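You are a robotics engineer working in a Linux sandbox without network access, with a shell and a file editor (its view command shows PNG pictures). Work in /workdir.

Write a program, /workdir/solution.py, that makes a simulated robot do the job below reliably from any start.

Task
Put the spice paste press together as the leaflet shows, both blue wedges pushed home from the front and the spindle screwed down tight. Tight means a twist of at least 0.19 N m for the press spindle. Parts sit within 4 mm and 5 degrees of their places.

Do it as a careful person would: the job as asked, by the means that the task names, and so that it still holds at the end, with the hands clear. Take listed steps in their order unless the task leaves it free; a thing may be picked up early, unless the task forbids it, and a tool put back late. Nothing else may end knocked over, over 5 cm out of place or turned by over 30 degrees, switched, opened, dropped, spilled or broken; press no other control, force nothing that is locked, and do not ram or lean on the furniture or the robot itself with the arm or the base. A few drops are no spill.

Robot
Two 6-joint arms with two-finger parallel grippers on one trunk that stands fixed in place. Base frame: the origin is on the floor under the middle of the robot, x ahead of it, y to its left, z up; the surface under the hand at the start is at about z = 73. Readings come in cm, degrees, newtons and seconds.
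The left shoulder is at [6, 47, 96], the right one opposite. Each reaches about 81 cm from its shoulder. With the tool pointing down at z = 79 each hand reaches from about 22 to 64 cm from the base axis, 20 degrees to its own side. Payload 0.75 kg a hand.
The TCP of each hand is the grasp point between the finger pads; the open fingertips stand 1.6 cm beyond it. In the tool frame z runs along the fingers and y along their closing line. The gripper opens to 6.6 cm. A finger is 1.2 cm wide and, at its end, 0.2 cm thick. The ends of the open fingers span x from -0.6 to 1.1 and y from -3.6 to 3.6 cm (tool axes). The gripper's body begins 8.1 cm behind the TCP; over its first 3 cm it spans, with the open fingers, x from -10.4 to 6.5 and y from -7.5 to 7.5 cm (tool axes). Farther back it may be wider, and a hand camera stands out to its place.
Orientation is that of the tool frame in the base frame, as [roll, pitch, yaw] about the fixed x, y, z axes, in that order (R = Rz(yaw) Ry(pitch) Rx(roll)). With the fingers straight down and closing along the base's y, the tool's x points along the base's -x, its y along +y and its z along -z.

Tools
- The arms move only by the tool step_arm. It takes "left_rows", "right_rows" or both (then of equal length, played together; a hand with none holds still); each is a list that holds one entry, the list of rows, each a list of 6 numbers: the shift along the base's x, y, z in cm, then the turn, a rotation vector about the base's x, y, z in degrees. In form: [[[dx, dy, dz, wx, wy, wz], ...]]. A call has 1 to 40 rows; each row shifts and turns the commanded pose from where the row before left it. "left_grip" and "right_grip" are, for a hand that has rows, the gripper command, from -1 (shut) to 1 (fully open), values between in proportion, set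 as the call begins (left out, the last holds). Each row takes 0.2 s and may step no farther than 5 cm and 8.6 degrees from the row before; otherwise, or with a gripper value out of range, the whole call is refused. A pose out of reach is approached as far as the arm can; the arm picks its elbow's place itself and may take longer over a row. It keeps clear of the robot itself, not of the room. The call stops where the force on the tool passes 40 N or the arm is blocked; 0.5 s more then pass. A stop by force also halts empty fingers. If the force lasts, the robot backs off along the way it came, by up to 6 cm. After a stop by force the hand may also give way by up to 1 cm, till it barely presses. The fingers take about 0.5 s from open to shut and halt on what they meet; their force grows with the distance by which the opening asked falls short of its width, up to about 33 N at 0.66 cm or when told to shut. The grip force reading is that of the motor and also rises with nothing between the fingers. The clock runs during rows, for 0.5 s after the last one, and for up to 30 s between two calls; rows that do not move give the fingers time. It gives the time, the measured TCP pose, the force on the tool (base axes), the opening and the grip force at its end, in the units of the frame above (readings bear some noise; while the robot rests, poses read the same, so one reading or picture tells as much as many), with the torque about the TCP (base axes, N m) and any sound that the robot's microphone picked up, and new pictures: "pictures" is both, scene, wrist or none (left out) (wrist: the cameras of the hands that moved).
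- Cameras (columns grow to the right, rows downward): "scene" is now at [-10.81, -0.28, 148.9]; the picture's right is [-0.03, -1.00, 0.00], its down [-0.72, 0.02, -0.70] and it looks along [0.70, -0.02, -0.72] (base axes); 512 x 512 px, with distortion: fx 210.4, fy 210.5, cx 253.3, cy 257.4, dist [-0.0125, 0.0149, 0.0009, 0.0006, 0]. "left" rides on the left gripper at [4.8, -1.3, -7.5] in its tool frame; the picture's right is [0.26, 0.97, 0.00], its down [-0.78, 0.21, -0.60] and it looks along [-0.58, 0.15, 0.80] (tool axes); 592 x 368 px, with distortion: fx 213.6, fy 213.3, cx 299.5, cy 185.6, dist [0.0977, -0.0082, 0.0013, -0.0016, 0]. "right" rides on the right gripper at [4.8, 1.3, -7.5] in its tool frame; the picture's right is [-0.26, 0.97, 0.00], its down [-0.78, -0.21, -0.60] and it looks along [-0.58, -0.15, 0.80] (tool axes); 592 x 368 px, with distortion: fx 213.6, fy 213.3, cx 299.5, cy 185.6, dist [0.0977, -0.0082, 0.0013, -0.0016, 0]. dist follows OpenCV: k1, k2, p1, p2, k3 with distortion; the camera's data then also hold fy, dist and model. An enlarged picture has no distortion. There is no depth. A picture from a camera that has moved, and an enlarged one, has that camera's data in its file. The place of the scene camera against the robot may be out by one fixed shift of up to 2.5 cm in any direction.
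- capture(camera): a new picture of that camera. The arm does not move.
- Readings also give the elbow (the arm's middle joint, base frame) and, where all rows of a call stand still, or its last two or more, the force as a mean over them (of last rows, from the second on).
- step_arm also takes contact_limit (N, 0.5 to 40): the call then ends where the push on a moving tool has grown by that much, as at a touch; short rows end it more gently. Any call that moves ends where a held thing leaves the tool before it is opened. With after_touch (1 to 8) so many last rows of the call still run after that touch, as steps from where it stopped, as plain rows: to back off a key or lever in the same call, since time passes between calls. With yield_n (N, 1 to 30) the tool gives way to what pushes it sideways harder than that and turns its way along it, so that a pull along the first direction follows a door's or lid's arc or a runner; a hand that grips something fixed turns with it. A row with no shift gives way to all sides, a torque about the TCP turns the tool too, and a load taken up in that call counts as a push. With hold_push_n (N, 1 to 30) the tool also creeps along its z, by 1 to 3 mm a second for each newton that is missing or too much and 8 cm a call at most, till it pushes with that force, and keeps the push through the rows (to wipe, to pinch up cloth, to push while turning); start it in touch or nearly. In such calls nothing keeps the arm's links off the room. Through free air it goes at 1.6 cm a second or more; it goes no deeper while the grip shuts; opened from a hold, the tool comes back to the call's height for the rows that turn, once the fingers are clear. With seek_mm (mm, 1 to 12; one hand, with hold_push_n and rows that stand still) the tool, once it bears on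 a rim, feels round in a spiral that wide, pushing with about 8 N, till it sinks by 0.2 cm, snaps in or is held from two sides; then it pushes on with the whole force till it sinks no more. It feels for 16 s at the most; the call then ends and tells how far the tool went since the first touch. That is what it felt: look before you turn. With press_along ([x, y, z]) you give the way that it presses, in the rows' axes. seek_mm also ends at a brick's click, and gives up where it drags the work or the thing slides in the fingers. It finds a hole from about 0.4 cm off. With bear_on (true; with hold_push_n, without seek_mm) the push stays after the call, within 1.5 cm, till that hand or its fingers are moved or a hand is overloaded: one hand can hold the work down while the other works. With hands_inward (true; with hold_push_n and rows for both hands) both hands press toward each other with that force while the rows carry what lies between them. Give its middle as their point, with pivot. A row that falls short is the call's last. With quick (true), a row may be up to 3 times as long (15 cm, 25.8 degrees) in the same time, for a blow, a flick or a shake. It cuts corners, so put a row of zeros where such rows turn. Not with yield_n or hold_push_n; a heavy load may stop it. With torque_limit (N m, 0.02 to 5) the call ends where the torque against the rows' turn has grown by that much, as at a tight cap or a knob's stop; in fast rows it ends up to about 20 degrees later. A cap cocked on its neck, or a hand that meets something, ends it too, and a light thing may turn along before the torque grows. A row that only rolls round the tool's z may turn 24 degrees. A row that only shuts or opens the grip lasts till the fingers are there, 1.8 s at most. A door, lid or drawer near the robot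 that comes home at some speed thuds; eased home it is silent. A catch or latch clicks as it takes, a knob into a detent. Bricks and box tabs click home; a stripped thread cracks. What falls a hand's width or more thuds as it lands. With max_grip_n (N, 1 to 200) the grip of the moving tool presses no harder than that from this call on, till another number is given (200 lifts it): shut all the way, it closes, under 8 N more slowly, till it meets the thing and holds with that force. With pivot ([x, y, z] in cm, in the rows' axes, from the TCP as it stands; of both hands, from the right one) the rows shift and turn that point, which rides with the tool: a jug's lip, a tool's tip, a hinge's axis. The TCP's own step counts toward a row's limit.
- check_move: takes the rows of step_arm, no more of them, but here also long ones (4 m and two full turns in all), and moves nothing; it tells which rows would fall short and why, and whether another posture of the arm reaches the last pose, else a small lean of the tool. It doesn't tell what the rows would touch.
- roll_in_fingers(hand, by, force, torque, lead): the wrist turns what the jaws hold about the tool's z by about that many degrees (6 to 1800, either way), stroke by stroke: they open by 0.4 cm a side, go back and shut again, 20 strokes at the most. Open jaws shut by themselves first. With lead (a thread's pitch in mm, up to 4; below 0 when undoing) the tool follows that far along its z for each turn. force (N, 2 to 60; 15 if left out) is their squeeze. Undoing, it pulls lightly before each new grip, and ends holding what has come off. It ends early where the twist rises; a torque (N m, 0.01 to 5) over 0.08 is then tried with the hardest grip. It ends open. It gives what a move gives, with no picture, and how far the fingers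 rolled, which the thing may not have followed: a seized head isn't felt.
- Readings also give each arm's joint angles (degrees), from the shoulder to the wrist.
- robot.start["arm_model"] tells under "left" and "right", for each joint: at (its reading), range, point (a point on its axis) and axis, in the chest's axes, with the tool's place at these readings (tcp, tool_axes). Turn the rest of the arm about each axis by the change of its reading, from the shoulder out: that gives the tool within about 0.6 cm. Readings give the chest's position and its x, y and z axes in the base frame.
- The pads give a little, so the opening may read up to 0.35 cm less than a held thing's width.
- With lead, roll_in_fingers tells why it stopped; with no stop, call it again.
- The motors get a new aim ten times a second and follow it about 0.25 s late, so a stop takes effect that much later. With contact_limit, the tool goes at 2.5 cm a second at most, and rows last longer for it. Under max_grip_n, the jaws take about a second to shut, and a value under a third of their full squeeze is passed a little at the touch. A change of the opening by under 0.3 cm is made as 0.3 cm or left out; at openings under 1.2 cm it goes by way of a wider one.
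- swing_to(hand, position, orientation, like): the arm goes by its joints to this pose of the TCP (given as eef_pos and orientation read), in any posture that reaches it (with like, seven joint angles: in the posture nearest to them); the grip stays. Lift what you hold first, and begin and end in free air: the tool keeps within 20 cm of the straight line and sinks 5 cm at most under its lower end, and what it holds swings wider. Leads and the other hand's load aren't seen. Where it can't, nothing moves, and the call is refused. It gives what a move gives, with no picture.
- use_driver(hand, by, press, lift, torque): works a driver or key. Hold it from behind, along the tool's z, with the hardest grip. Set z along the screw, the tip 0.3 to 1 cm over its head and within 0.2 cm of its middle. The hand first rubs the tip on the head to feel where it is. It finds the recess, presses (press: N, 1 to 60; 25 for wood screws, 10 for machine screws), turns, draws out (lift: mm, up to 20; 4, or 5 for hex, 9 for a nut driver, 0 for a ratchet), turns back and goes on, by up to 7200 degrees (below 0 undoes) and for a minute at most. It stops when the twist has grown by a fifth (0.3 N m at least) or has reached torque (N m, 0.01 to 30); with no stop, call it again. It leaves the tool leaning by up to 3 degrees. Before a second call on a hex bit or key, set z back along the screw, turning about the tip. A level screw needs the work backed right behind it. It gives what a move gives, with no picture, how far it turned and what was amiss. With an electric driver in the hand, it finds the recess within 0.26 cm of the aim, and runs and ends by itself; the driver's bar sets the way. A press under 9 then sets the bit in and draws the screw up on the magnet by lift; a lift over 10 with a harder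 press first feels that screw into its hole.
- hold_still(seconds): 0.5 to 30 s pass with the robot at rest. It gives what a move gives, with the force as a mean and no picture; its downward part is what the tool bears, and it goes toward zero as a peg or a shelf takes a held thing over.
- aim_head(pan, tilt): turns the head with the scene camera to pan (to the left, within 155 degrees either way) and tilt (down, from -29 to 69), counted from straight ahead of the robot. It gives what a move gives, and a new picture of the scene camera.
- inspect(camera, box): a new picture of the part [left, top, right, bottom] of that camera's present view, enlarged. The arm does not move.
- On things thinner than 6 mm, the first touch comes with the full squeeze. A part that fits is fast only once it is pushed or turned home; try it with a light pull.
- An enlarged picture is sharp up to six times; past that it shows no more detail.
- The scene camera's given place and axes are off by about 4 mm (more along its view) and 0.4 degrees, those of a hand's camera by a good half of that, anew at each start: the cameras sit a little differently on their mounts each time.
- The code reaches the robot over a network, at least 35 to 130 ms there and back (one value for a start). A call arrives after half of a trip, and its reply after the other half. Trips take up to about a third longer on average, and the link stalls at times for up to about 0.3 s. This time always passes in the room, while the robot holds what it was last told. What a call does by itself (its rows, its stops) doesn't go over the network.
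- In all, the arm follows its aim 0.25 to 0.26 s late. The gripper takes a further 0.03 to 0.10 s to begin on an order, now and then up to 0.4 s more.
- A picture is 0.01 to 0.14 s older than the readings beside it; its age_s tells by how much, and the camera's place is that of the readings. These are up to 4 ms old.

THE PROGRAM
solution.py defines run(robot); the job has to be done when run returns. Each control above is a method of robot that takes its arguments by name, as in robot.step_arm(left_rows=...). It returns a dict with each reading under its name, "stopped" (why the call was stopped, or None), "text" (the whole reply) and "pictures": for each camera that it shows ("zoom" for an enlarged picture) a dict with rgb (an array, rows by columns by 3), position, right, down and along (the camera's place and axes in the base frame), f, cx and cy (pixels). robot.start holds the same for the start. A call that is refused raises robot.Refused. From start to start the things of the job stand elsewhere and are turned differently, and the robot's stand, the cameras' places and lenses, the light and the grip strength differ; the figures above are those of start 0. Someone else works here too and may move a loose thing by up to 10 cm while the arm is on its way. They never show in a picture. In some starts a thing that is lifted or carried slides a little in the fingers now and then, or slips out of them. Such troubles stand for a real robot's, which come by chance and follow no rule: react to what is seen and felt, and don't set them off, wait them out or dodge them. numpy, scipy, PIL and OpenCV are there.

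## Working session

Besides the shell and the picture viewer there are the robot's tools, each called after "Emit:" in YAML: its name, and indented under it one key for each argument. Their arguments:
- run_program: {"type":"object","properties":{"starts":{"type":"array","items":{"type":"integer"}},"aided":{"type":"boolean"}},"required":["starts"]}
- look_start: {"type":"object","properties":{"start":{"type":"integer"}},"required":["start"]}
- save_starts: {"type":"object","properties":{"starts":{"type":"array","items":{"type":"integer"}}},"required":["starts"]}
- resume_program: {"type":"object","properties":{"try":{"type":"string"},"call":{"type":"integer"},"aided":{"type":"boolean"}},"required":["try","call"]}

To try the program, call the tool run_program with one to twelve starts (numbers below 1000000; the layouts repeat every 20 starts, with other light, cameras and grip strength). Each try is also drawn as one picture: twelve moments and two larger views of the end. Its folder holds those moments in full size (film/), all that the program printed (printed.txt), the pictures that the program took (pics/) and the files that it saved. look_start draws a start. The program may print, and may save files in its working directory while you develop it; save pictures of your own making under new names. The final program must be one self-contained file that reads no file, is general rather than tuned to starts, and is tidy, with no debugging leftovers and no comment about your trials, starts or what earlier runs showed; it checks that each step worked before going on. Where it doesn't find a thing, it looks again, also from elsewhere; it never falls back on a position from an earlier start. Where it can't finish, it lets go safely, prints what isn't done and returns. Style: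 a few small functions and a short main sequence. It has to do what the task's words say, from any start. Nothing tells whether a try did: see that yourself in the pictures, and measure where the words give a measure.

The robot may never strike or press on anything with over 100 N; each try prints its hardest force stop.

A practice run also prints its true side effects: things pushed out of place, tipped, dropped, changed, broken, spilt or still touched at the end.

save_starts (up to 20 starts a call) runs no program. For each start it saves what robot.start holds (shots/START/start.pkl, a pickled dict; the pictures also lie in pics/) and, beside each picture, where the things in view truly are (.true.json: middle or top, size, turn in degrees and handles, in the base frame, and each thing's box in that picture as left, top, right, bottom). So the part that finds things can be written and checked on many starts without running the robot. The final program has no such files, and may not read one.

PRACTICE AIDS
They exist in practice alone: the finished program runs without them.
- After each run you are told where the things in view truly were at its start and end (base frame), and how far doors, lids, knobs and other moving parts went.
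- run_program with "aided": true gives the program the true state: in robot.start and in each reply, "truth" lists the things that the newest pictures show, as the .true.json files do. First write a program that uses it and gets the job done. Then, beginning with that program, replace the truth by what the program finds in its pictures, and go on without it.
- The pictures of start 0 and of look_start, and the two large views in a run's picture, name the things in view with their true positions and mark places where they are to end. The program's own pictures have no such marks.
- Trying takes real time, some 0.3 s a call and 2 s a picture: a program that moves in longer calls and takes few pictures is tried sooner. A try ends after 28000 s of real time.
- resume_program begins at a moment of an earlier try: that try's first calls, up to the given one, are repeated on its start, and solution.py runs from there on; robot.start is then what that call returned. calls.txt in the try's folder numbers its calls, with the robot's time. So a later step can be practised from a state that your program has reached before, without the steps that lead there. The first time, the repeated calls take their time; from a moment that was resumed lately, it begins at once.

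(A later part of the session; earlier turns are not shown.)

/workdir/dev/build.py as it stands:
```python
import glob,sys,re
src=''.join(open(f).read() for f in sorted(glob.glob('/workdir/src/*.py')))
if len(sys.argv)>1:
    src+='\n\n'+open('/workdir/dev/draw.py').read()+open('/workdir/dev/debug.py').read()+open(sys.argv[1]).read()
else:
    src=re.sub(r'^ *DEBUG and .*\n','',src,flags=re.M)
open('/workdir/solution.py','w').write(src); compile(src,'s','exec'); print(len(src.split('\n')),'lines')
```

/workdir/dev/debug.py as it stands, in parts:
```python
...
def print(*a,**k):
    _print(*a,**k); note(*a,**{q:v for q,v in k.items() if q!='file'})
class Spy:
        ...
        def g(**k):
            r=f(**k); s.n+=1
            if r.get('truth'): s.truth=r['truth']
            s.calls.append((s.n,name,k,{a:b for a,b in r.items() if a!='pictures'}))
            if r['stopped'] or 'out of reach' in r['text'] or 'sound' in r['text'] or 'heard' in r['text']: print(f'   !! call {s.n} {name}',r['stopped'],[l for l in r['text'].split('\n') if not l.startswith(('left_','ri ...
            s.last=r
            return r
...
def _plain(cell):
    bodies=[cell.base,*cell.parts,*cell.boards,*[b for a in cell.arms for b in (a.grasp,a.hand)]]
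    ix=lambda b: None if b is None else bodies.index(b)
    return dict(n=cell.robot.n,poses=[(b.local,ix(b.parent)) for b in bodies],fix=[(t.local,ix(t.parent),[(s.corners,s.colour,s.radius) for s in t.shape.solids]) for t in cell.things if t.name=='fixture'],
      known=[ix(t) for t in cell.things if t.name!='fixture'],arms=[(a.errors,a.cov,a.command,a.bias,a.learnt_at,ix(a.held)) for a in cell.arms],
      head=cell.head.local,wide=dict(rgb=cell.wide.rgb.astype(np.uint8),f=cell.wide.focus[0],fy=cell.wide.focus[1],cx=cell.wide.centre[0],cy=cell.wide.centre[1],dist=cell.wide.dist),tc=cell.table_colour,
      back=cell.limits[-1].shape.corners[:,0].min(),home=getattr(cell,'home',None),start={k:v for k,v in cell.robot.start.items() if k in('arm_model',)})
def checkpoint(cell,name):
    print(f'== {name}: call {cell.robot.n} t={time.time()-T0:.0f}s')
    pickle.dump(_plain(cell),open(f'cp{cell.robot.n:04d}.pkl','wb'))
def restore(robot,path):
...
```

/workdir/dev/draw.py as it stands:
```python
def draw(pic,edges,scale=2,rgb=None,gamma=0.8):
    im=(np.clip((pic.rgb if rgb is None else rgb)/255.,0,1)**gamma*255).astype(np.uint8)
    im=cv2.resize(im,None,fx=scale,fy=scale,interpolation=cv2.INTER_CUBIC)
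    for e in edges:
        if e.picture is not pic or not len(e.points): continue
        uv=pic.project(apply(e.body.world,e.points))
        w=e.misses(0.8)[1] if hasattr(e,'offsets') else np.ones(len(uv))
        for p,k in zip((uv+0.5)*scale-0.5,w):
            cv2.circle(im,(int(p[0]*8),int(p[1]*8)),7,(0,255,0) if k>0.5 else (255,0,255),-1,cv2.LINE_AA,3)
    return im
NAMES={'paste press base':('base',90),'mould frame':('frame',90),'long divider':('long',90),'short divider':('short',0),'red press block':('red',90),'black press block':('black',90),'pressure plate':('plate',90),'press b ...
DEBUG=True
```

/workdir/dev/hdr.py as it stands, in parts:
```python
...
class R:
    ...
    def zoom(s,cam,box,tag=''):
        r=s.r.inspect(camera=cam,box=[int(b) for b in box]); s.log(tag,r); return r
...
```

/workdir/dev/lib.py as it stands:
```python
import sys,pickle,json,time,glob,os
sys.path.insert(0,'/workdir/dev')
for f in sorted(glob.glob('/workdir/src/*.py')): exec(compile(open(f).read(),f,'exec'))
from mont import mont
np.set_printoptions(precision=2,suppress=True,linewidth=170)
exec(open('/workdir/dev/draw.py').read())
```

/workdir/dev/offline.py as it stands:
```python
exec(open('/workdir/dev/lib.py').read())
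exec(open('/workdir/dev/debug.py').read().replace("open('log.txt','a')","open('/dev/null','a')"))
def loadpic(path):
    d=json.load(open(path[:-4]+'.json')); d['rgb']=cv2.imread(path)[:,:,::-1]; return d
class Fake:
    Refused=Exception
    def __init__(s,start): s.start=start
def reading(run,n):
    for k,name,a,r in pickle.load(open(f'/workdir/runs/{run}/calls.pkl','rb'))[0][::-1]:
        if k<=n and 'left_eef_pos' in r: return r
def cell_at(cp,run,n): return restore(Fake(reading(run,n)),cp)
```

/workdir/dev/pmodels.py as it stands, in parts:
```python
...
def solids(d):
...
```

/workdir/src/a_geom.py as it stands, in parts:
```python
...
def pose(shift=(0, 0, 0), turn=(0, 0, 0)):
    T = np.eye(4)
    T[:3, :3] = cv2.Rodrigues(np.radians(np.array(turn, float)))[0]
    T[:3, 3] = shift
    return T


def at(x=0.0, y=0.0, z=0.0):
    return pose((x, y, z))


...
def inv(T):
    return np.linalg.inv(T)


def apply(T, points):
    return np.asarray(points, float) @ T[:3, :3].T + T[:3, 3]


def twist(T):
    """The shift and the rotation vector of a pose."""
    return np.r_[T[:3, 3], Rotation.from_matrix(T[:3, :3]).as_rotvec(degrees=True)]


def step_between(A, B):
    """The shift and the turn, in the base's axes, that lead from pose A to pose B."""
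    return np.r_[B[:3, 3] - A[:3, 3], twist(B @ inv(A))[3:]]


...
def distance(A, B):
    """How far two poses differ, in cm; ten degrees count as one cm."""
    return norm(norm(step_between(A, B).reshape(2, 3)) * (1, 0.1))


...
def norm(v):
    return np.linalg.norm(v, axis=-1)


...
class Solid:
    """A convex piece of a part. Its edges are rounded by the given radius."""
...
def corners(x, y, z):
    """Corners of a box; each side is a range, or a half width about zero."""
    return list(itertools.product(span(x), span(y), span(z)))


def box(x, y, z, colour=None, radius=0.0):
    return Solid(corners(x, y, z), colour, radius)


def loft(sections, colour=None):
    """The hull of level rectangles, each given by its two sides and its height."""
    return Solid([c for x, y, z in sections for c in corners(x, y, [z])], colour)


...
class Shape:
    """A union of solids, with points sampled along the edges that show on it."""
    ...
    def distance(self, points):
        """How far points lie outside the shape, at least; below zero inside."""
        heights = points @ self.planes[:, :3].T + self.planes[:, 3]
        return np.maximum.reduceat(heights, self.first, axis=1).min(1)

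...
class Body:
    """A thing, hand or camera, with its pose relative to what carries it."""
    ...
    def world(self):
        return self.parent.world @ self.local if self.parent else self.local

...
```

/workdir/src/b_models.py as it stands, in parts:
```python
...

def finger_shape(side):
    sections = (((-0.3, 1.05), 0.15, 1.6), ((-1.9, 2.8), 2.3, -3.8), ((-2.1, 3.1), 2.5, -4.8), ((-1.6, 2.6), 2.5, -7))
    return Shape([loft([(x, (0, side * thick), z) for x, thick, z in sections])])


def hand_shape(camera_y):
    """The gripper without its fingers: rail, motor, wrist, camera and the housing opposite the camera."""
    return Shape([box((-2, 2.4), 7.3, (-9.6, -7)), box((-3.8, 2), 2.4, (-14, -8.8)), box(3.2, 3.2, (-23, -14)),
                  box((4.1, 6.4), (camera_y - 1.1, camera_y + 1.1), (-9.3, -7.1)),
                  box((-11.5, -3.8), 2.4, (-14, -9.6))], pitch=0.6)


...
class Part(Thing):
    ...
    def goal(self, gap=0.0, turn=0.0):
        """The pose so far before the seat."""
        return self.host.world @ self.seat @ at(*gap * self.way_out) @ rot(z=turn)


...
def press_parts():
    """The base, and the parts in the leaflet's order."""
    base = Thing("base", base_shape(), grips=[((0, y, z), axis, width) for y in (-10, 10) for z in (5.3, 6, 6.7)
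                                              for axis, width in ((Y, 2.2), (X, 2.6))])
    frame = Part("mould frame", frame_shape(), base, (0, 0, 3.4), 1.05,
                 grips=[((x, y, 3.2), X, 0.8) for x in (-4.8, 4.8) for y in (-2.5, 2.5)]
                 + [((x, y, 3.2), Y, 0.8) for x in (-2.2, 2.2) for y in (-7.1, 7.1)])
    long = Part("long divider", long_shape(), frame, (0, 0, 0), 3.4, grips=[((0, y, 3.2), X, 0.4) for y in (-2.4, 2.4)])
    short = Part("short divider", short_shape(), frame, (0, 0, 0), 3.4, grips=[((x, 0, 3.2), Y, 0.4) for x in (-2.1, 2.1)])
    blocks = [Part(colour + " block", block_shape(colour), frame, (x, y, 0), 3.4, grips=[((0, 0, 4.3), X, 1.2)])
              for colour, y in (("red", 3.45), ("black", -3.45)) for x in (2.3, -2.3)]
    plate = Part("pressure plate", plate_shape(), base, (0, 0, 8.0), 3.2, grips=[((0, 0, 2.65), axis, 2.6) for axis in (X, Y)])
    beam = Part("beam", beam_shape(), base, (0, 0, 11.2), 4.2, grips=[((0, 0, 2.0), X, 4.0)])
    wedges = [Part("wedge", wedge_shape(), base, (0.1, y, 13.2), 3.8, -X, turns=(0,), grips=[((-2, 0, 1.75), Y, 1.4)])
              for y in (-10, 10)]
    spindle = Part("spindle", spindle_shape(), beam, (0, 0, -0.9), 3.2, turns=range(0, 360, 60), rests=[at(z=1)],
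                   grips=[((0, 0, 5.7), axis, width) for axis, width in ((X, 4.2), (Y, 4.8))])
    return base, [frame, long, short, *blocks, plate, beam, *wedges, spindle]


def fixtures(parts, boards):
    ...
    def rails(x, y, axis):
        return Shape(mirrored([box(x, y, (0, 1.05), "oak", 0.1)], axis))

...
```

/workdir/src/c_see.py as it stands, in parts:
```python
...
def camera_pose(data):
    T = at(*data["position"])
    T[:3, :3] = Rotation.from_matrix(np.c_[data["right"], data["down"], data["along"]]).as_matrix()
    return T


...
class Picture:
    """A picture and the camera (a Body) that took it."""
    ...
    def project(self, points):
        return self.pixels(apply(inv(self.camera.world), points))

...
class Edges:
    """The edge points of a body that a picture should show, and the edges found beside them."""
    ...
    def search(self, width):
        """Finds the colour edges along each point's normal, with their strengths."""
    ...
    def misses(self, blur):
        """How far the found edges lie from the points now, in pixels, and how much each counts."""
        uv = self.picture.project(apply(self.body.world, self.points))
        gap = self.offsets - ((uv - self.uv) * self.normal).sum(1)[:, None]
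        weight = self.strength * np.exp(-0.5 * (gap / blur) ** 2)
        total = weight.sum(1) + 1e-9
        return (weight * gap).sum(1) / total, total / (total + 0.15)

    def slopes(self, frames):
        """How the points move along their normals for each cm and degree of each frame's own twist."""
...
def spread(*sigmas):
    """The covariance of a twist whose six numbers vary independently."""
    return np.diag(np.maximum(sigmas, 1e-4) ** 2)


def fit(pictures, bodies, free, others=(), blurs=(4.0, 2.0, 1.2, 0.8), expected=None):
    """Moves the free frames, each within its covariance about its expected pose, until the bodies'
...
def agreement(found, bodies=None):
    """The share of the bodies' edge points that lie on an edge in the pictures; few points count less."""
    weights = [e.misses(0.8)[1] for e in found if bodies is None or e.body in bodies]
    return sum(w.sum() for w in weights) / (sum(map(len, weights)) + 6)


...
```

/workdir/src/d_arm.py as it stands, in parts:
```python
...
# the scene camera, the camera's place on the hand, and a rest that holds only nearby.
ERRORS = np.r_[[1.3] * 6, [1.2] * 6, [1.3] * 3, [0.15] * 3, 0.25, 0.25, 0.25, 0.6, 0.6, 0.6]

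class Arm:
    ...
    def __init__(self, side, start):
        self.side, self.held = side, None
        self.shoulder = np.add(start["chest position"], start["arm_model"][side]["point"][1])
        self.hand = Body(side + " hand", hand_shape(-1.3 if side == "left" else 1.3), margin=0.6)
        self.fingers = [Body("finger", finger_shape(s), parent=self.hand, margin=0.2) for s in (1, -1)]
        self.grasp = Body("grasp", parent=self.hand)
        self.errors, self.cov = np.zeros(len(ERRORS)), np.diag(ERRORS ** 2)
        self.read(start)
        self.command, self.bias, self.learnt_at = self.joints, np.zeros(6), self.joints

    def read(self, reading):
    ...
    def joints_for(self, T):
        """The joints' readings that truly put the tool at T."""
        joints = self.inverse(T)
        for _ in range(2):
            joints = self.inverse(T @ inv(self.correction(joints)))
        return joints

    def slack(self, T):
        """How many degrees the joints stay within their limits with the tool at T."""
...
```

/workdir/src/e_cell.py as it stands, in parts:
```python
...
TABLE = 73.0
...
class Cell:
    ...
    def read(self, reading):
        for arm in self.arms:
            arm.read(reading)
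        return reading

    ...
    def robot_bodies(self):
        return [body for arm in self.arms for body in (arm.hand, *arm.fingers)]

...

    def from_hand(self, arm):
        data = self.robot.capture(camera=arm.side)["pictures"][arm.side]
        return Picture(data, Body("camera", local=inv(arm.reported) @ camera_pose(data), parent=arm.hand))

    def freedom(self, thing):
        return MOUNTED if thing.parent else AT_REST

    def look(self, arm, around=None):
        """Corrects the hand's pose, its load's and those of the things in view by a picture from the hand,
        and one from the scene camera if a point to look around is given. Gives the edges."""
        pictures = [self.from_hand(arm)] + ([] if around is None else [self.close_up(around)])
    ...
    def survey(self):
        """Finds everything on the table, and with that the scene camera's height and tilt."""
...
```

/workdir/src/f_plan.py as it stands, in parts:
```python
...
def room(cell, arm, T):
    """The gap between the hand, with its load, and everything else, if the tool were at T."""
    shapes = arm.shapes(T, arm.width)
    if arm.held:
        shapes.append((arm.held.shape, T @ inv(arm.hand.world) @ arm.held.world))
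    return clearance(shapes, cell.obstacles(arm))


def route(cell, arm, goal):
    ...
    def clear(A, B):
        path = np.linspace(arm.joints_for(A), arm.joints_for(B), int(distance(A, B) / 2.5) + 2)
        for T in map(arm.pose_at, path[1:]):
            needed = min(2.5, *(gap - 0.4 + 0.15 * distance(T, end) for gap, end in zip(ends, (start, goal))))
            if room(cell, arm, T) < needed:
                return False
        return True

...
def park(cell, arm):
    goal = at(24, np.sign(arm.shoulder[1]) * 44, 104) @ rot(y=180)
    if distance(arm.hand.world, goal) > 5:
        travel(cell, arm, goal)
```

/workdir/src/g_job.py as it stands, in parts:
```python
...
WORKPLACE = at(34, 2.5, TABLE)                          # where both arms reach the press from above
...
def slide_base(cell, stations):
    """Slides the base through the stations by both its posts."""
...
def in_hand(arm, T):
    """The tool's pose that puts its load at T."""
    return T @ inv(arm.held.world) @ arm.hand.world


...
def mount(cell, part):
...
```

View /tmp/a.jpg

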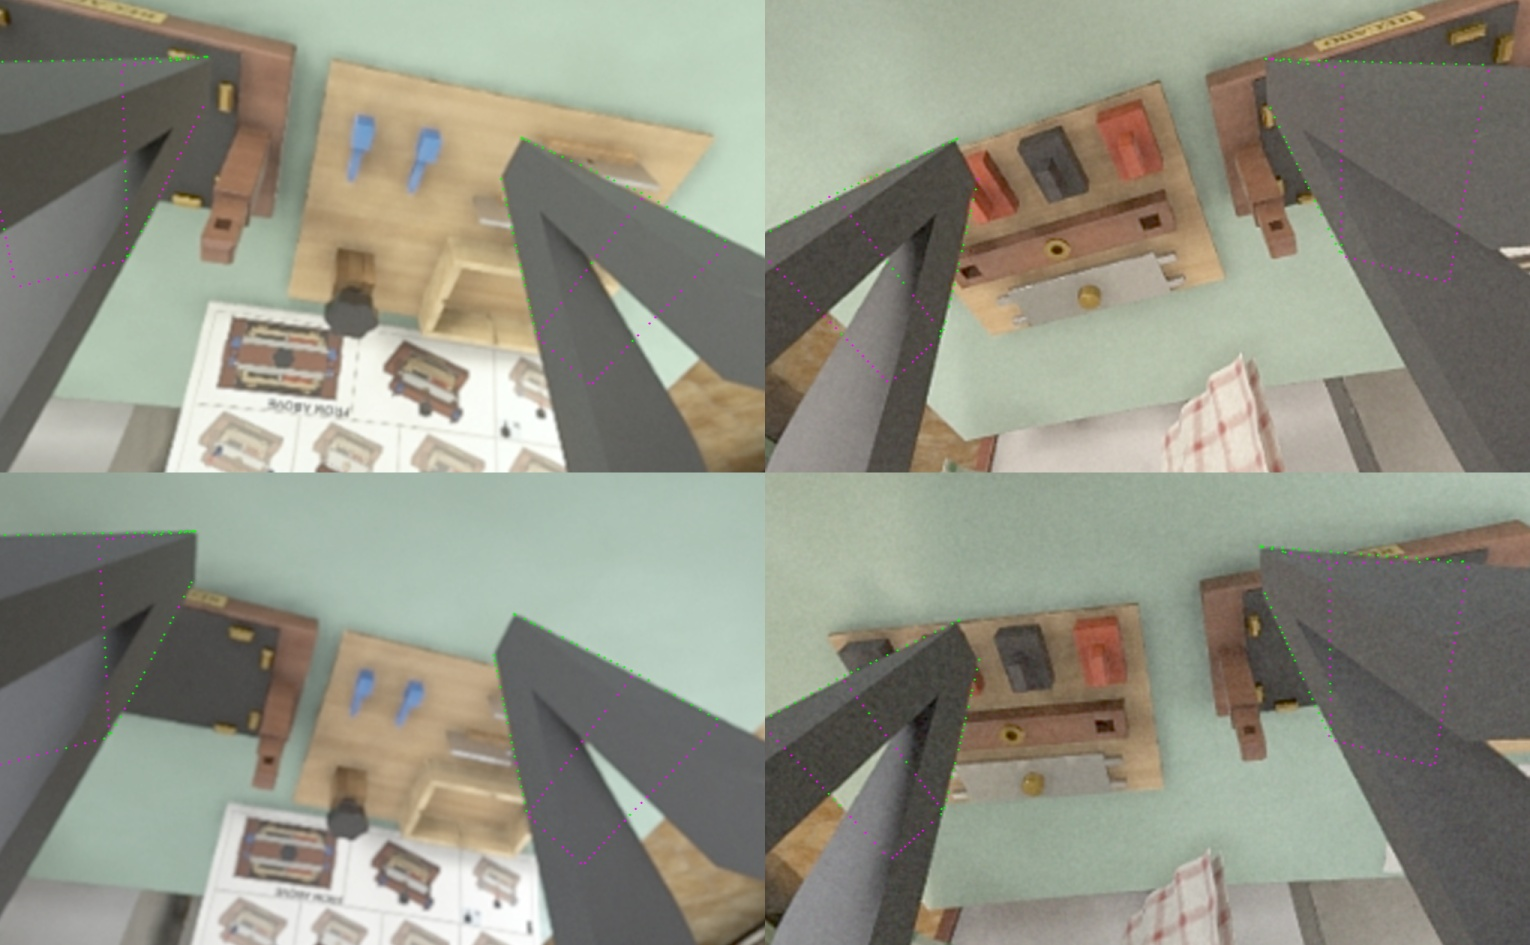

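```bash
cd /workdir; python3 - <<'E'
import pickle
d=pickle.load(open('runs/015_start0/calls.pkl','rb'))[0]
for n,name,k,r in d[-2:]: print(n,[l for l in r['text'].split('\n') if not l.startswith(('right','chest','head'))])
E
cat > dev/t2.py <<'E'
@guarded
def run(robot,spy):
    for k in range(2):
        r=robot.step_arm(left_rows=[[[0]*6]*3],pictures='wrist'); print(r['left_width'],r['left_gripper_force'],r['left_eef_pos'])
    robot.inspect(camera='scene',box=[120,190,210,280])
E
python3 dev/build.py dev/t2.py
```

```text
117 ['time: 142.5', 'left_eef_pos: [54.63, 39.65, 76.54]', 'left_orientation: [-179.5, -0.1, 92.4]', 'left_force: [4.1, -0.3, 2.5]', 'left_wrist_torque: [-0.05, 0.26, -0.01]', 'left_width: 2.62', 'left_gripper_force: 0.0', 'left_joint angles: [8.6, 43.1, 0.0, 82.1, -0.1, 55.3, -78.9]', 'left_elbow: [30.6, 43.31, 113.8]', "left joints allow a turn about the tool's z of: [90.0, -250.0]"]
118 ['time: 143.5', 'left_eef_pos: [54.65, 39.65, 76.49]', 'left_orientation: [-179.7, -0.2, 92.4]', 'left_force: [4.8, -1.0, 4.8]', 'left_mean force: [4.83, -0.05, 4.38]', 'left_wrist_torque: [0.02, 0.26, -0.02]', 'left_width: 2.06', 'left_gripper_force: 33.5', 'left_joint angles: [8.6, 43.1, 0.0, 82.2, -0.2, 55.0, -78.9]', 'left_elbow: [30.6, 43.31, 113.8]', "left joints allow a turn about the tool's z of: [90.0, -250.0]"]
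1213 lines
```

Emit:
resume_program:
  try: "015_start0"
  call: 118

```text
start 0: the program ran to its end; ended at 146 s after 3 calls; force stops 0; side effects: rp board a is still touched; picture: runs/016_start0/film.png
truly, at the start (base frame, cm): paste press base middle [52.0, 2.0, 80.7], turned -90.0 degrees; mould frame middle [64.2, 37.5, 75.5], turned -90.0 degrees; long divider middle [54.5, 37.5, 75.5], turned -90.0 degrees; short divider middle [48.8, 37.5, 75.5], turned -90.0 degrees; red press block middle [48.4, -17.4, 76.1], turned 2.0 degrees; red press block middle [49.0, -32.2, 76.1], turned 2.0 degrees; black press block middle [48.7, -24.8, 76.1], turned 2.0 degrees; black press block middle [49.3, -39.6, 76.1], turned 2.0 degrees; pressure plate middle [66.0, -27.7, 74.9], turned -88.0 degrees; press beam middle [57.5, -28.1, 74.9], turned -88.0 degrees; locking wedge middle [51.9, 25.0, 74.7], turned -90.0 degrees; locking wedge middle [51.9, 19.8, 74.7], turned -90.0 degrees; press spindle middle [64.5, 22.0, 77.9], turned -90.0 degrees; parts board middle [58.0, 31.5, 75.4], turned -90.0 degrees; parts board middle [57.5, -28.1, 73.4], turned -88.0 degrees
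truly, at the end (base frame, cm): paste press base middle [32.8, 2.7, 80.7], turned -87.0 degrees; mould frame middle [32.9, 2.7, 78.2], turned 93.0 degrees; long divider middle [54.7, 37.5, 75.5], turned -90.0 degrees; short divider middle [49.0, 37.5, 75.5], turned -90.0 degrees; red press block middle [48.4, -17.4, 76.1], turned 2.0 degrees; red press block middle [49.0, -32.2, 76.1], turned 2.0 degrees; black press block middle [48.7, -24.8, 76.1], turned 2.0 degrees; black press block middle [49.3, -39.6, 76.1], turned 2.0 degrees; pressure plate middle [66.0, -27.7, 74.9], turned -88.0 degrees; press beam middle [57.5, -28.1, 74.9], turned -88.0 degrees; locking wedge middle [52.0, 25.0, 74.7], turned -90.0 degrees; locking wedge middle [52.0, 19.8, 74.7], turned -90.0 degrees; press spindle middle [64.6, 21.9, 77.9], turned -90.0 degrees; parts board middle [58.1, 31.5, 75.4], turned -90.0 degrees; paste press leaflet middle [82.7, 29.8, 86.3], turned -90.0 degrees
2.06 33.5 [54.68, 39.64, 76.5]
2.06 32.9 [54.67, 39.64, 76.5]
real time 18
```

```bash
cd /workdir; ls runs/016_start0/pics | tail -6; python3 - <<'E'
import cv2,glob,numpy as np
a=cv2.imread(sorted(glob.glob('/workdir/runs/016_start0/pics/*left.png'))[-1]); z=cv2.imread(sorted(glob.glob('/workdir/runs/016_start0/pics/*zoom.png'))[-1])
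a=cv2.resize(a[0:300,150:450],(700,700),interpolation=cv2.INTER_CUBIC); z=cv2.resize(z,(700,700),interpolation=cv2.INTER_CUBIC)
cv2.imwrite('/tmp/a.jpg',np.hstack([a,z]))
E
```

```text
144_left.json
144_left.png
145_left.json
145_left.png
146_zoom.json
146_zoom.png
```

View /tmp/a.jpg

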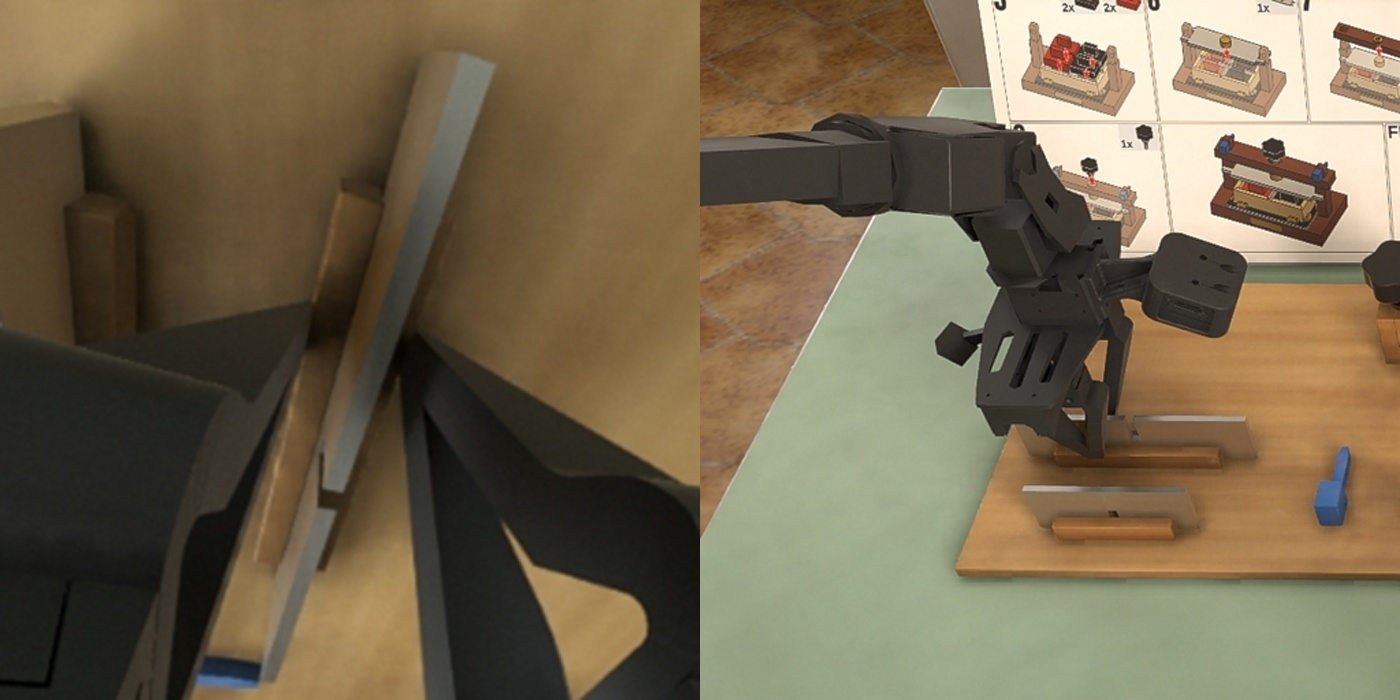

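```bash
cd /workdir; cat > /tmp/f2.py <<'E'
exec(open('dev/offline.py').read())
cell=cell_at('runs/014_start0/cp0109.pkl','015_start0',118)
arm=cell.arms[0]
print('reported',arm.reported[:3,3],'est',arm.hand.world[:3,3])
d=loadpic('runs/016_start0/pics/145_left.png')
p=Picture(d,Body('c',local=inv(arm.reported)@camera_pose(d),parent=arm.hand))
z=Picture(loadpic('runs/016_start0/pics/146_zoom.png'),cell.head)
def tip(sd): return Shape([Solid(np.array([(-.08,0,1.6),(.9,0,1.6),(-.08,.08,1.6),(.9,.08,1.6),(-.95,0,-2.2),(2.1,0,-2.2),(-1.9,1.6,-2.2),(1.66,1.6,-2.2)])*(1,sd,1))],0.15)
tips=[Body('t',tip(s),f.local,arm.hand) for s,f in zip((1,-1),arm.fingers)]
M=p.camera.local
f,_=fit([p],tips,{p.camera:spread(.2,.2,.3,.25,.25,.25)},blurs=(5,3,2,1.2,.8)); print('cam',twist(inv(M)@p.camera.local),step_between(M,p.camera.local))
th=[t for t in cell.things]
fr={t:spread(.3,.3,0,0,0,1) for t in th if isinstance(t,Thing)}
f,_=fit([z],th,fr,cell.robot_bodies(),blurs=(3,2,1.2,.8))
f,c=fit([p,z],th,fr|{arm.hand:spread(.5,.5,.5,1,1,1)},cell.robot_bodies(),blurs=(4,3,2,1.2,.8))
print('hand',arm.hand.world[:3,3],np.sqrt(np.diag(c[arm.hand])),agreement([e for e in f if e.picture is p]))
f+=[Edges(q,t) for q in (p,z) for t in tips]
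a=draw(p,f,2.33)[0:700,350:1050]; b=draw(z,f,700/z.extent[0]*2)[500:1200,300:1000]
cv2.imwrite('/tmp/a.jpg',np.hstack([a,b])[:,:,::-1])
E
python3 /tmp/f2.py
```

```text
reported [54.65 39.65 76.49] est [56.61 38.75 76.83]
cam [-0.01  0.22 -0.02  0.26 -0.22 -0.05] [-0.17  0.03 -0.15  0.27  0.2   0.09]
hand [56.46 38.91 76.78] [0.01 0.01 0.01 0.08 0.13 0.11] 0.7339188366121611
```

View /tmp/a.jpg

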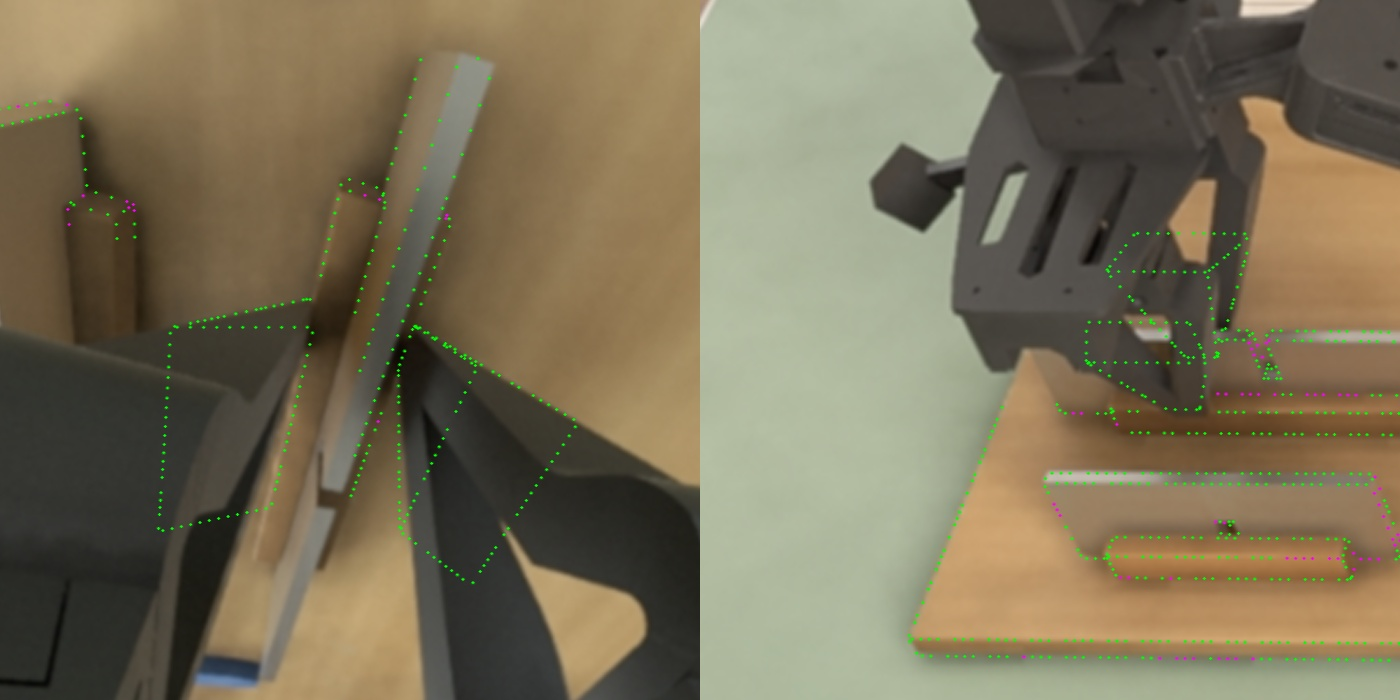

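```bash
cd /workdir; cat > /tmp/fing.py <<'E'
exec(open('/workdir/dev/offline.py').read())
ZB=-1.5
def cs(th,side):
    x0,x1,t,zt,a0,a1,b0,b1,T,yi,yb=th
    return np.array([(x0,yi,zt),(x1,yi,zt),(x0,yi+t,zt),(x1,yi+t,zt),(a0,yb,ZB),(a1,yb,ZB),(b0,T,ZB),(b1,T,ZB)])*(1,side,1)
th=th0=np.array([-0.1,0.9,0.12,1.7,-0.85,1.9,-0.85,1.6,1.3,0.05,0.05])
MM={'left':pose((4.77,-1.27,-7.53),(-31.17,-23.98,72.44)),'right':pose((4.77,1.27,-7.53),(-25.69,-33.37,100.81))}
groups=[]
for s in range(20):
    st=pickle.load(open(f'shots/{s}/start.pkl','rb'))
    for side in ('left','right'):
        d=st['pictures'][side]; cam=Body('c',local=MM[side]); pics=[(Picture(d,cam),6.6)]
        if s==0:
            calls=pickle.load(open('runs/014_start0/calls.pkl','rb'))[0]; w=None; ws=[]
            for n,name,k,r in calls:
                w=r.get(side+'_width',w)
                if name=='capture' and k['camera']==side: ws.append(w)
            fs=sorted(glob.glob(f'runs/014_start0/pics/*{side}.png'))[1:]
            print(side,ws,len(fs))
            pics+=[(Picture(loadpic(f),cam),w) for f,w in zip(fs,ws) if w>1.5]
            if side=='left': pics+=[(Picture(loadpic(f'runs/015_start0/pics/{k}_left.png'),cam),2.62) for k in (136,140)]
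        groups.append((side,cam,pics))
COV=spread(.2,.2,.3,.25,.25,.25)
for it in range(7):
    shapes={sd:Shape([Solid(cs(th,sd))],0.15) for sd in (1,-1)}
    A=np.zeros((11,11)); b=np.zeros(11); ags=[]; offs=[]; blur=(4,3,2,1.2,1,.8,.8)[it]; Es=[]
    for side,cam,pics in groups:
        M=MM[side]; cam.local=M
        p,w=pics[0]; fit([p],[Body('f',shapes[sd],at(y=sd*w/2)) for sd in (1,-1)],{cam:COV},blurs=[x for x in (8,5,3,2,1.2,.8) if x>=blur])
        for rep in range(3 if len(pics)>1 else 1):
            off=twist(inv(M)@cam.local)
            H=np.zeros((17,17)); g=np.zeros(17); H[11:,11:]=np.linalg.inv(COV); g[11:]=-H[11:,11:]@off; found=[]
            for p,w in pics:
              for sd in (1,-1):
                e=Edges(p,Body('f',shapes[sd],at(y=sd*w/2))); e.search(3*blur); found.append(e)
                src=e.body.shape.source[e.index]; i,j,t=src[:,1].astype(int),src[:,2].astype(int),src[:,3:]
                def uv(q):
                    c=cs(q,sd); return p.project(apply(e.body.world,c[i]+t*(c[j]-c[i])))
                J=np.stack([((uv(th+1e-3*v)-uv(th))*e.normal).sum(1)/1e-3 for v in np.eye(11)],1)
                J=np.c_[J,e.slopes([cam])]
                m,wt=e.misses(blur); wt=wt/(1.5*blur)**2*~((i>3)&(j>3))
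                H+=J.T*wt@J; g+=J.T*wt@m
            ch=np.linalg.solve(H[11:,11:],g[11:]); cam.local=cam.local@pose(ch[:3],ch[3:])
        Es.append(found); ags.append(agreement(found)); offs.append(step_between(M,cam.local))
        K=H[:11,11:]@np.linalg.inv(H[11:,11:]); A+=H[:11,:11]-K@H[11:,:11]; b+=g[:11]-K@g[11:]
    P=np.diag(1/np.array([.3,.3,.02,.3,.5,.5,.05,.5,.5,.2,.2])**2)
    th=th+np.linalg.solve(A+P,b-P@(th-th0))
    print(it,th,np.mean(ags).round(2),np.min(ags).round(2),np.mean(offs,0),np.std(offs,0))
print(np.array(offs)[:2])
ims=[draw(p,Es[0],3,gamma=0.6)[3*90:3*300,3*140:3*480] for p,w in [groups[0][2][k] for k in (0,1,3,-1)]]
cv2.imwrite('/tmp/a.jpg',cv2.resize(np.vstack([np.hstack(ims[:2]),np.hstack(ims[2:])])[:,:,::-1],None,fx=.7,fy=.7,interpolation=cv2.INTER_AREA))
E
python3 /tmp/fing.py
```

```text
left [4.8, 4.8, 3.0, 3.0, 0.72, 0.72, 0.72, 0.72, 0.72, 0.72, 0.72, 0.72, 0.72, 0.72, 0.72, 0.72, 0.72, 1.92] 17
right [4.4, 4.4] 1
0 [-0.16  0.86  0.12  1.71 -1.23  1.83 -0.85  1.42  1.83 -0.01  0.21] 0.38 0.22 [ 0.06  0.06 -0.09 -0.    0.02 -0.01] [0.14 0.14 0.18 0.05 0.03 0.08]
1 [-0.18  0.85  0.12  1.71 -1.39  1.81 -0.85  1.46  1.69 -0.01  0.32] 0.41 0.27 [ 0.    0.04  0.02 -0.01  0.01 -0.  ] [0.16 0.15 0.19 0.05 0.03 0.1 ]
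2 [-0.16  0.87  0.11  1.72 -1.4   1.84 -0.85  1.53  1.49 -0.01  0.34] 0.44 0.26 [-0.02  0.04  0.01  0.01  0.   -0.03] [0.16 0.15 0.26 0.08 0.05 0.12]
3 [-0.16  0.86  0.08  1.76 -1.3   1.86 -0.85  1.51  1.49  0.    0.31] 0.45 0.27 [-0.    0.05  0.02  0.02 -0.03 -0.05] [0.16 0.15 0.28 0.13 0.07 0.25]
4 [-0.17  0.86  0.07  1.78 -1.27  1.86 -0.85  1.48  1.56  0.01  0.29] 0.46 0.29 [ 0.01  0.04 -0.02  0.02 -0.   -0.05] [0.17 0.15 0.29 0.16 0.08 0.3 ]
5 [-0.19  0.84  0.06  1.8  -1.26  1.86 -0.85  1.46  1.58  0.02  0.28] 0.46 0.33 [ 0.01  0.05  0.    0.02 -0.01 -0.05] [0.18 0.15 0.29 0.18 0.09 0.35]
6 [-0.19  0.84  0.06  1.81 -1.25  1.86 -0.85  1.47  1.55  0.01  0.28] 0.46 0.34 [ 0.01  0.05 -0.02  0.01  0.   -0.04] [0.18 0.15 0.31 0.19 0.09 0.35]
[[-0.06 -0.09 -0.19  0.15 -0.07 -0.28]
 [ 0.06  0.2  -0.5  -0.1  -0.17  0.26]]
```

View /tmp/a.jpg

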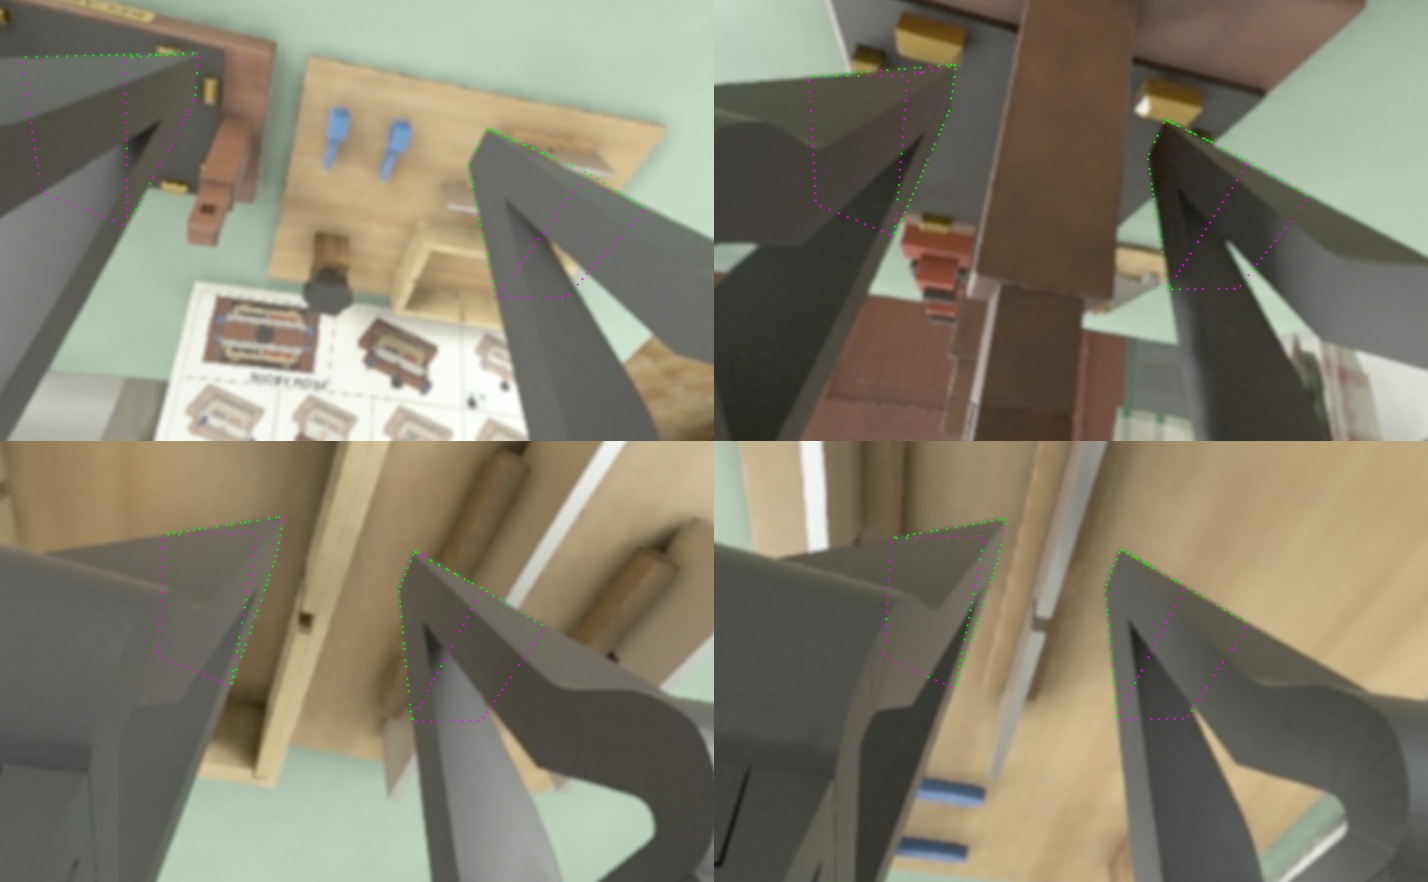

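```bash
cd /workdir; python3 - <<'E'
p='src/b_models.py'; s=open(p).read()
old=s[s.index("def finger_shape"):s.index("def hand_shape")]
new='''def finger_shape(side):
    """A finger: its end, drawn closely, and the rest."""
    end = (corners((-0.19, 0.84), (0, side * 0.08), [1.8]) + corners((-1.25, 1.86), [side * 0.28], [-1.5])
           + corners((-0.85, 1.47), [side * 1.55], [-1.5]))
    rest = (((-1.25, 1.86), 1.55, -1.5), ((-1.9, 2.8), 2.3, -3.8), ((-2.1, 3.1), 2.5, -4.8), ((-1.6, 2.6), 2.5, -7))
    return Shape([Solid(end), loft([(x, (side * 0.28, side * thick), z) for x, thick, z in rest])])


'''
s=s.replace(old,new)
s=s.replace("box(x, y, (0, 1.05), \"oak\", 0.1)","box(x, y, (0, 1.15), \"oak\", 0.1)")
s=s.replace("grips=[((0, y, 3.2), X, 0.4)","grips=[((0, y, 3.8), X, 0.4)").replace("grips=[((x, 0, 3.2), Y, 0.4)","grips=[((x, 0, 3.8), Y, 0.4)")
s=s.replace("grips=[((0, 0, 4.3), X, 1.2)]","grips=[((0, 0, 4.6), X, 1.2)]").replace("((0, 0, 2.65), axis, 2.6)","((0, 0, 2.85), axis, 2.6)")
s=s.replace("((0, 0, 2.0), X, 4.0)","((0, 0, 2.3), X, 4.0)").replace("((-2, 0, 1.75), Y, 1.4)","((-2, 0, 2.2), Y, 1.4)").replace("((0, 0, 5.7), axis, width)","((0, 0, 6.4), axis, width)")
open(p,'w').write(s)
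p='src/d_arm.py'; s=open(p).read()
s=s.replace("""        self.read(start)
""","""        self.read(start)
        self.camera = Body("camera", local=inv(self.reported) @ camera_pose(start["pictures"][side]), parent=self.hand)
""")
s=s.replace("[0.15] * 3","[0.1] * 3")
open(p,'w').write(s)
p='src/e_cell.py'; s=open(p).read()
old=s[s.index("    def from_hand"):s.index("    def freedom")]
new='''    def from_hand(self, arm):
        return Picture(self.robot.capture(camera=arm.side)["pictures"][arm.side], arm.camera)

    def calibrate(self, arm):
        """Finds how the camera sits on the hand by where it shows the open fingers' ends."""
        ends = [Body("end", Shape(finger.shape.solids[:1], 0.15), parent=finger) for finger in arm.fingers]
        found, _ = fit([self.from_hand(arm)], ends, {arm.camera: spread(0.2, 0.2, 0.3, 0.25, 0.25, 0.25)}, blurs=(8, 5, 3, 2, 1.2, 0.8))
        DEBUG and print("camera", arm.side, twist(arm.camera.local)[:3], round(agreement(found), 2))

'''
s=s.replace(old,new)
open(p,'w').write(s)
p='dev/debug.py'; s=open(p).read()
s=s.replace("for b in (a.grasp,a.hand)]]","for b in (a.grasp,a.hand,a.camera)]]")
s=s.replace("start={k:v for k,v in cell.robot.start.items() if k in('arm_model',)})","start={'arm_model':cell.robot.start['arm_model'],'pictures':{k:{a:b for a,b in v.items() if a!='rgb'} for k,v in cell.robot.start['pictures'].items()}})")
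open(p,'w').write(s)
E
cat > dev/t1.py <<'E'
@guarded
def run(robot,spy):
    cell=spy[0]=Cell(Spy(robot))
    for arm in cell.arms: park(cell,arm); cell.calibrate(arm)
    cell.survey(); print()
    cell.home=cell.base.world
    checkpoint(cell,'surveyed')
    slide_base(cell,[at(WORKPLACE[0,3],cell.home[1,3],TABLE),WORKPLACE])
    print(twist(cell.base.world))
    checkpoint(cell,'slid')
    for part in cell.parts[:9]:
        mount(cell,part); checkpoint(cell,'mounted '+part.name)
E
python3 dev/build.py dev/t1.py
```

```text
1229 lines
```

Emit:
run_program:
  starts: [0]

```text
start 0: the program ran to its end; ended at 166 s after 124 calls; force stops 0; side effects: rp long is still touched; picture: runs/017_start0/film.png
truly, at the start (base frame, cm): paste press base middle [52.0, 2.0, 80.7], turned -90.0 degrees; mould frame middle [64.2, 37.5, 75.5], turned -90.0 degrees; long divider middle [54.5, 37.5, 75.5], turned -90.0 degrees; short divider middle [48.8, 37.5, 75.5], turned -90.0 degrees; red press block middle [48.4, -17.4, 76.1], turned 2.0 degrees; red press block middle [49.0, -32.2, 76.1], turned 2.0 degrees; black press block middle [48.7, -24.8, 76.1], turned 2.0 degrees; black press block middle [49.3, -39.6, 76.1], turned 2.0 degrees; pressure plate middle [66.0, -27.7, 74.9], turned -88.0 degrees; press beam middle [57.5, -28.1, 74.9], turned -88.0 degrees; locking wedge middle [51.9, 25.0, 74.7], turned -90.0 degrees; locking wedge middle [51.9, 19.8, 74.7], turned -90.0 degrees; press spindle middle [64.5, 22.0, 77.9], turned -90.0 degrees; parts board middle [58.0, 31.5, 75.4], turned -90.0 degrees; parts board middle [57.5, -28.1, 73.4], turned -88.0 degrees
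truly, at the end (base frame, cm): paste press base middle [32.7, 2.9, 80.7], turned -88.0 degrees; mould frame middle [32.8, 2.9, 78.2], turned 92.0 degrees; long divider middle [54.4, 37.5, 79.8], turned -90.0 degrees; short divider middle [48.8, 37.5, 75.5], turned -90.0 degrees; red press block middle [48.4, -17.4, 76.1], turned 2.0 degrees; red press block middle [49.0, -32.2, 76.1], turned 2.0 degrees; black press block middle [48.7, -24.8, 76.1], turned 2.0 degrees; black press block middle [49.3, -39.6, 76.1], turned 2.0 degrees; pressure plate middle [66.0, -27.7, 74.9], turned -88.0 degrees; press beam middle [57.5, -28.1, 74.9], turned -88.0 degrees; locking wedge middle [51.9, 25.0, 74.7], turned -90.0 degrees; locking wedge middle [51.9, 19.8, 74.7], turned -90.0 degrees; press spindle middle [64.5, 22.0, 77.9], turned -90.0 degrees; parts board middle [58.0, 31.5, 75.4], turned -90.0 degrees; paste press leaflet middle [82.7, 29.8, 86.3], turned -90.0 degrees
camera left [ 4.7  -1.35 -7.66] 0.5
camera right [ 4.69  1.49 -7.61] 0.5
base 1.22 board 1.6 board 1.57 mould 1.37 spind 1.21 beam 1.44 red b 1.37 red b 1.28 black 1.31 black 1.27 wedge 1.44 wedge 1.43 press 1.17 long  1.23 short 1.22 
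== surveyed: call 8 t=27s
grip base left at [0.   9.7  6.17] x [ 0.    0.87 -0.5 ] z [ 0.   -0.5  -0.87] turn 0 cost 0.60
grip base right at [  0.3  -10.     5.47] x [-0.87  0.   -0.5 ] z [ 0.5   0.   -0.87] turn 0 cost 0.60
slid [(array([ 0.38,  0.47, -0.09,  0.06,  0.16,  1.85]), 2.6), (array([ 0.19,  0.79, -0.06, -0.51, -0.65,  2.54]), 2.19)]
slid [(array([-0.11, -0.12, -0.09, -0.01,  0.58,  0.69]), 2.61), (array([-0.42,  0.18, -0.06, -0.67, -0.02,  0.85]), 2.22)]
[34.36  2.24 73.   -0.    0.    2.16]
== slid: call 36 t=95s
grip mould frame left at [-4.8  -2.85  3.2 ] x [0. 1. 0.] z [ 0.  0. -1.] turn 180 cost 0.00
closed 0.72 0.8
== picked mould frame: call 51 t=115s
  peck: out 0.22 off 0.09 [-0.04 -0.05  0.22  1.01  0.22 -0.21]
  home: out 0.05 off 0.09 [-0.08  0.03  0.05 -0.08  0.32 -0.01]
  left: out 0.04 off 0.08
== mounted mould frame: call 114 t=203s
grip long divider left at [0.   2.75 3.8 ] x [ 0. -1.  0.] z [ 0.  0. -1.] turn 0 cost 0.70
closed 0.29 0.4
== picked long divider: call 124 t=220s
Traceback (most recent call last):
  File "solution.py", line 1212, in run
    try: main(robot,spy)
         ~~~~^^^^^^^^^^^
  File "solution.py", line 1228, in run
    mount(cell,part); checkpoint(cell,'mounted '+part.name)
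    ~~~~~^^^^^^^^^^^
  File "solution.py", line 1124, in mount
    insert(cell, arm, turn)
    ~~~~~~^^^^^^^^^^^^^^^^^
  File "solution.py", line 1101, in insert
    travel(cell, arm, in_hand(arm, part.goal(top, turn)))
    ~~~~~~^^^^^^^^^^^^^^^^^^^^^^^^^^^^^^^^^^^^^^^^^^^^^^^
  File "solution.py", line 995, in travel
    for T in route(cell, arm, goal):
             ~~~~~^^^^^^^^^^^^^^^^^
  File "solution.py", line 991, in route
    raise Failed(f"the {arm.side} hand found no clear way")
<run_path>.Failed: the left hand found no clear way
real time 222
```

```bash
cd /workdir; cat > /tmp/r.py <<'E'
exec(open('dev/offline.py').read())
cell=cell_at('runs/017_start0/cp0124.pkl','017_start0',124)
arm=cell.arms[0]; part=arm.held; turn=0
gaps = np.arange(part.entry + 2.5, 16)
for gap in gaps:
    T=in_hand(arm, part.goal(gap, turn)); print(gap,round(room(cell,arm,T),2),round(arm.slack(T),1),arm.joints_for(T))
print(arm.joints,room(cell,arm,arm.hand.world))
E
python3 /tmp/r.py
```

```text
5.9 1.81 24.0 [-60.05  43.97  60.95   0.33  75.66  24.72]
6.9 1.81 24.6 [-60.05  43.38  60.1    0.33  77.11  24.73]
7.9 1.81 25.2 [-60.06  42.84  59.15   0.33  78.61  24.75]
8.9 1.81 25.6 [-60.06  42.35  58.1    0.32  80.14  24.76]
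9.9 2.01 26.1 [-60.06  41.93  56.94   0.32  81.73  24.78]
10.9 2.01 26.4 [-60.06  41.58  55.66   0.32  83.36  24.79]
11.9 2.01 26.7 [-60.07  41.29  54.26   0.31  85.05  24.81]
12.9 2.01 26.9 [-60.07  41.08  52.73   0.31  86.79  24.83]
13.9 2.24 27.0 [-60.07  40.96  51.04   0.31  88.6   24.85]
14.9 2.93 25.2 [-60.08  40.93  49.19   0.31  90.49  24.86]
15.9 3.0 23.1 [-60.08  41.    47.14   0.31  92.46  24.88]
[-13.99  39.53  77.91  -0.28  63.74  73.43] 3.0
```

```bash
cd /workdir; python3 - <<'E'
p='src/f_plan.py'; s=open(p).read()
s=s.replace("needed = min(2.5, *(gap - 0.4 + 0.15 * distance(T, end) for gap, end in zip(ends, (start, goal))))",
"needed = min(2.5, *(min(gap, 1.6) - 0.4 + 0.15 * norm(T[:2, 3] - end[:2, 3]) for gap, end in zip(ends, (start, goal))))")
open(p,'w').write(s)
E
cat > dev/t2.py <<'E'
@guarded
def run(robot,spy):
    cell=spy[0]=restore(robot,'/workdir/runs/017_start0/cp0114.pkl')
    for part in cell.parts[1:9]:
        mount(cell,part); checkpoint(cell,'mounted '+part.name)
E
python3 dev/build.py dev/t2.py
```

```text
1222 lines
```

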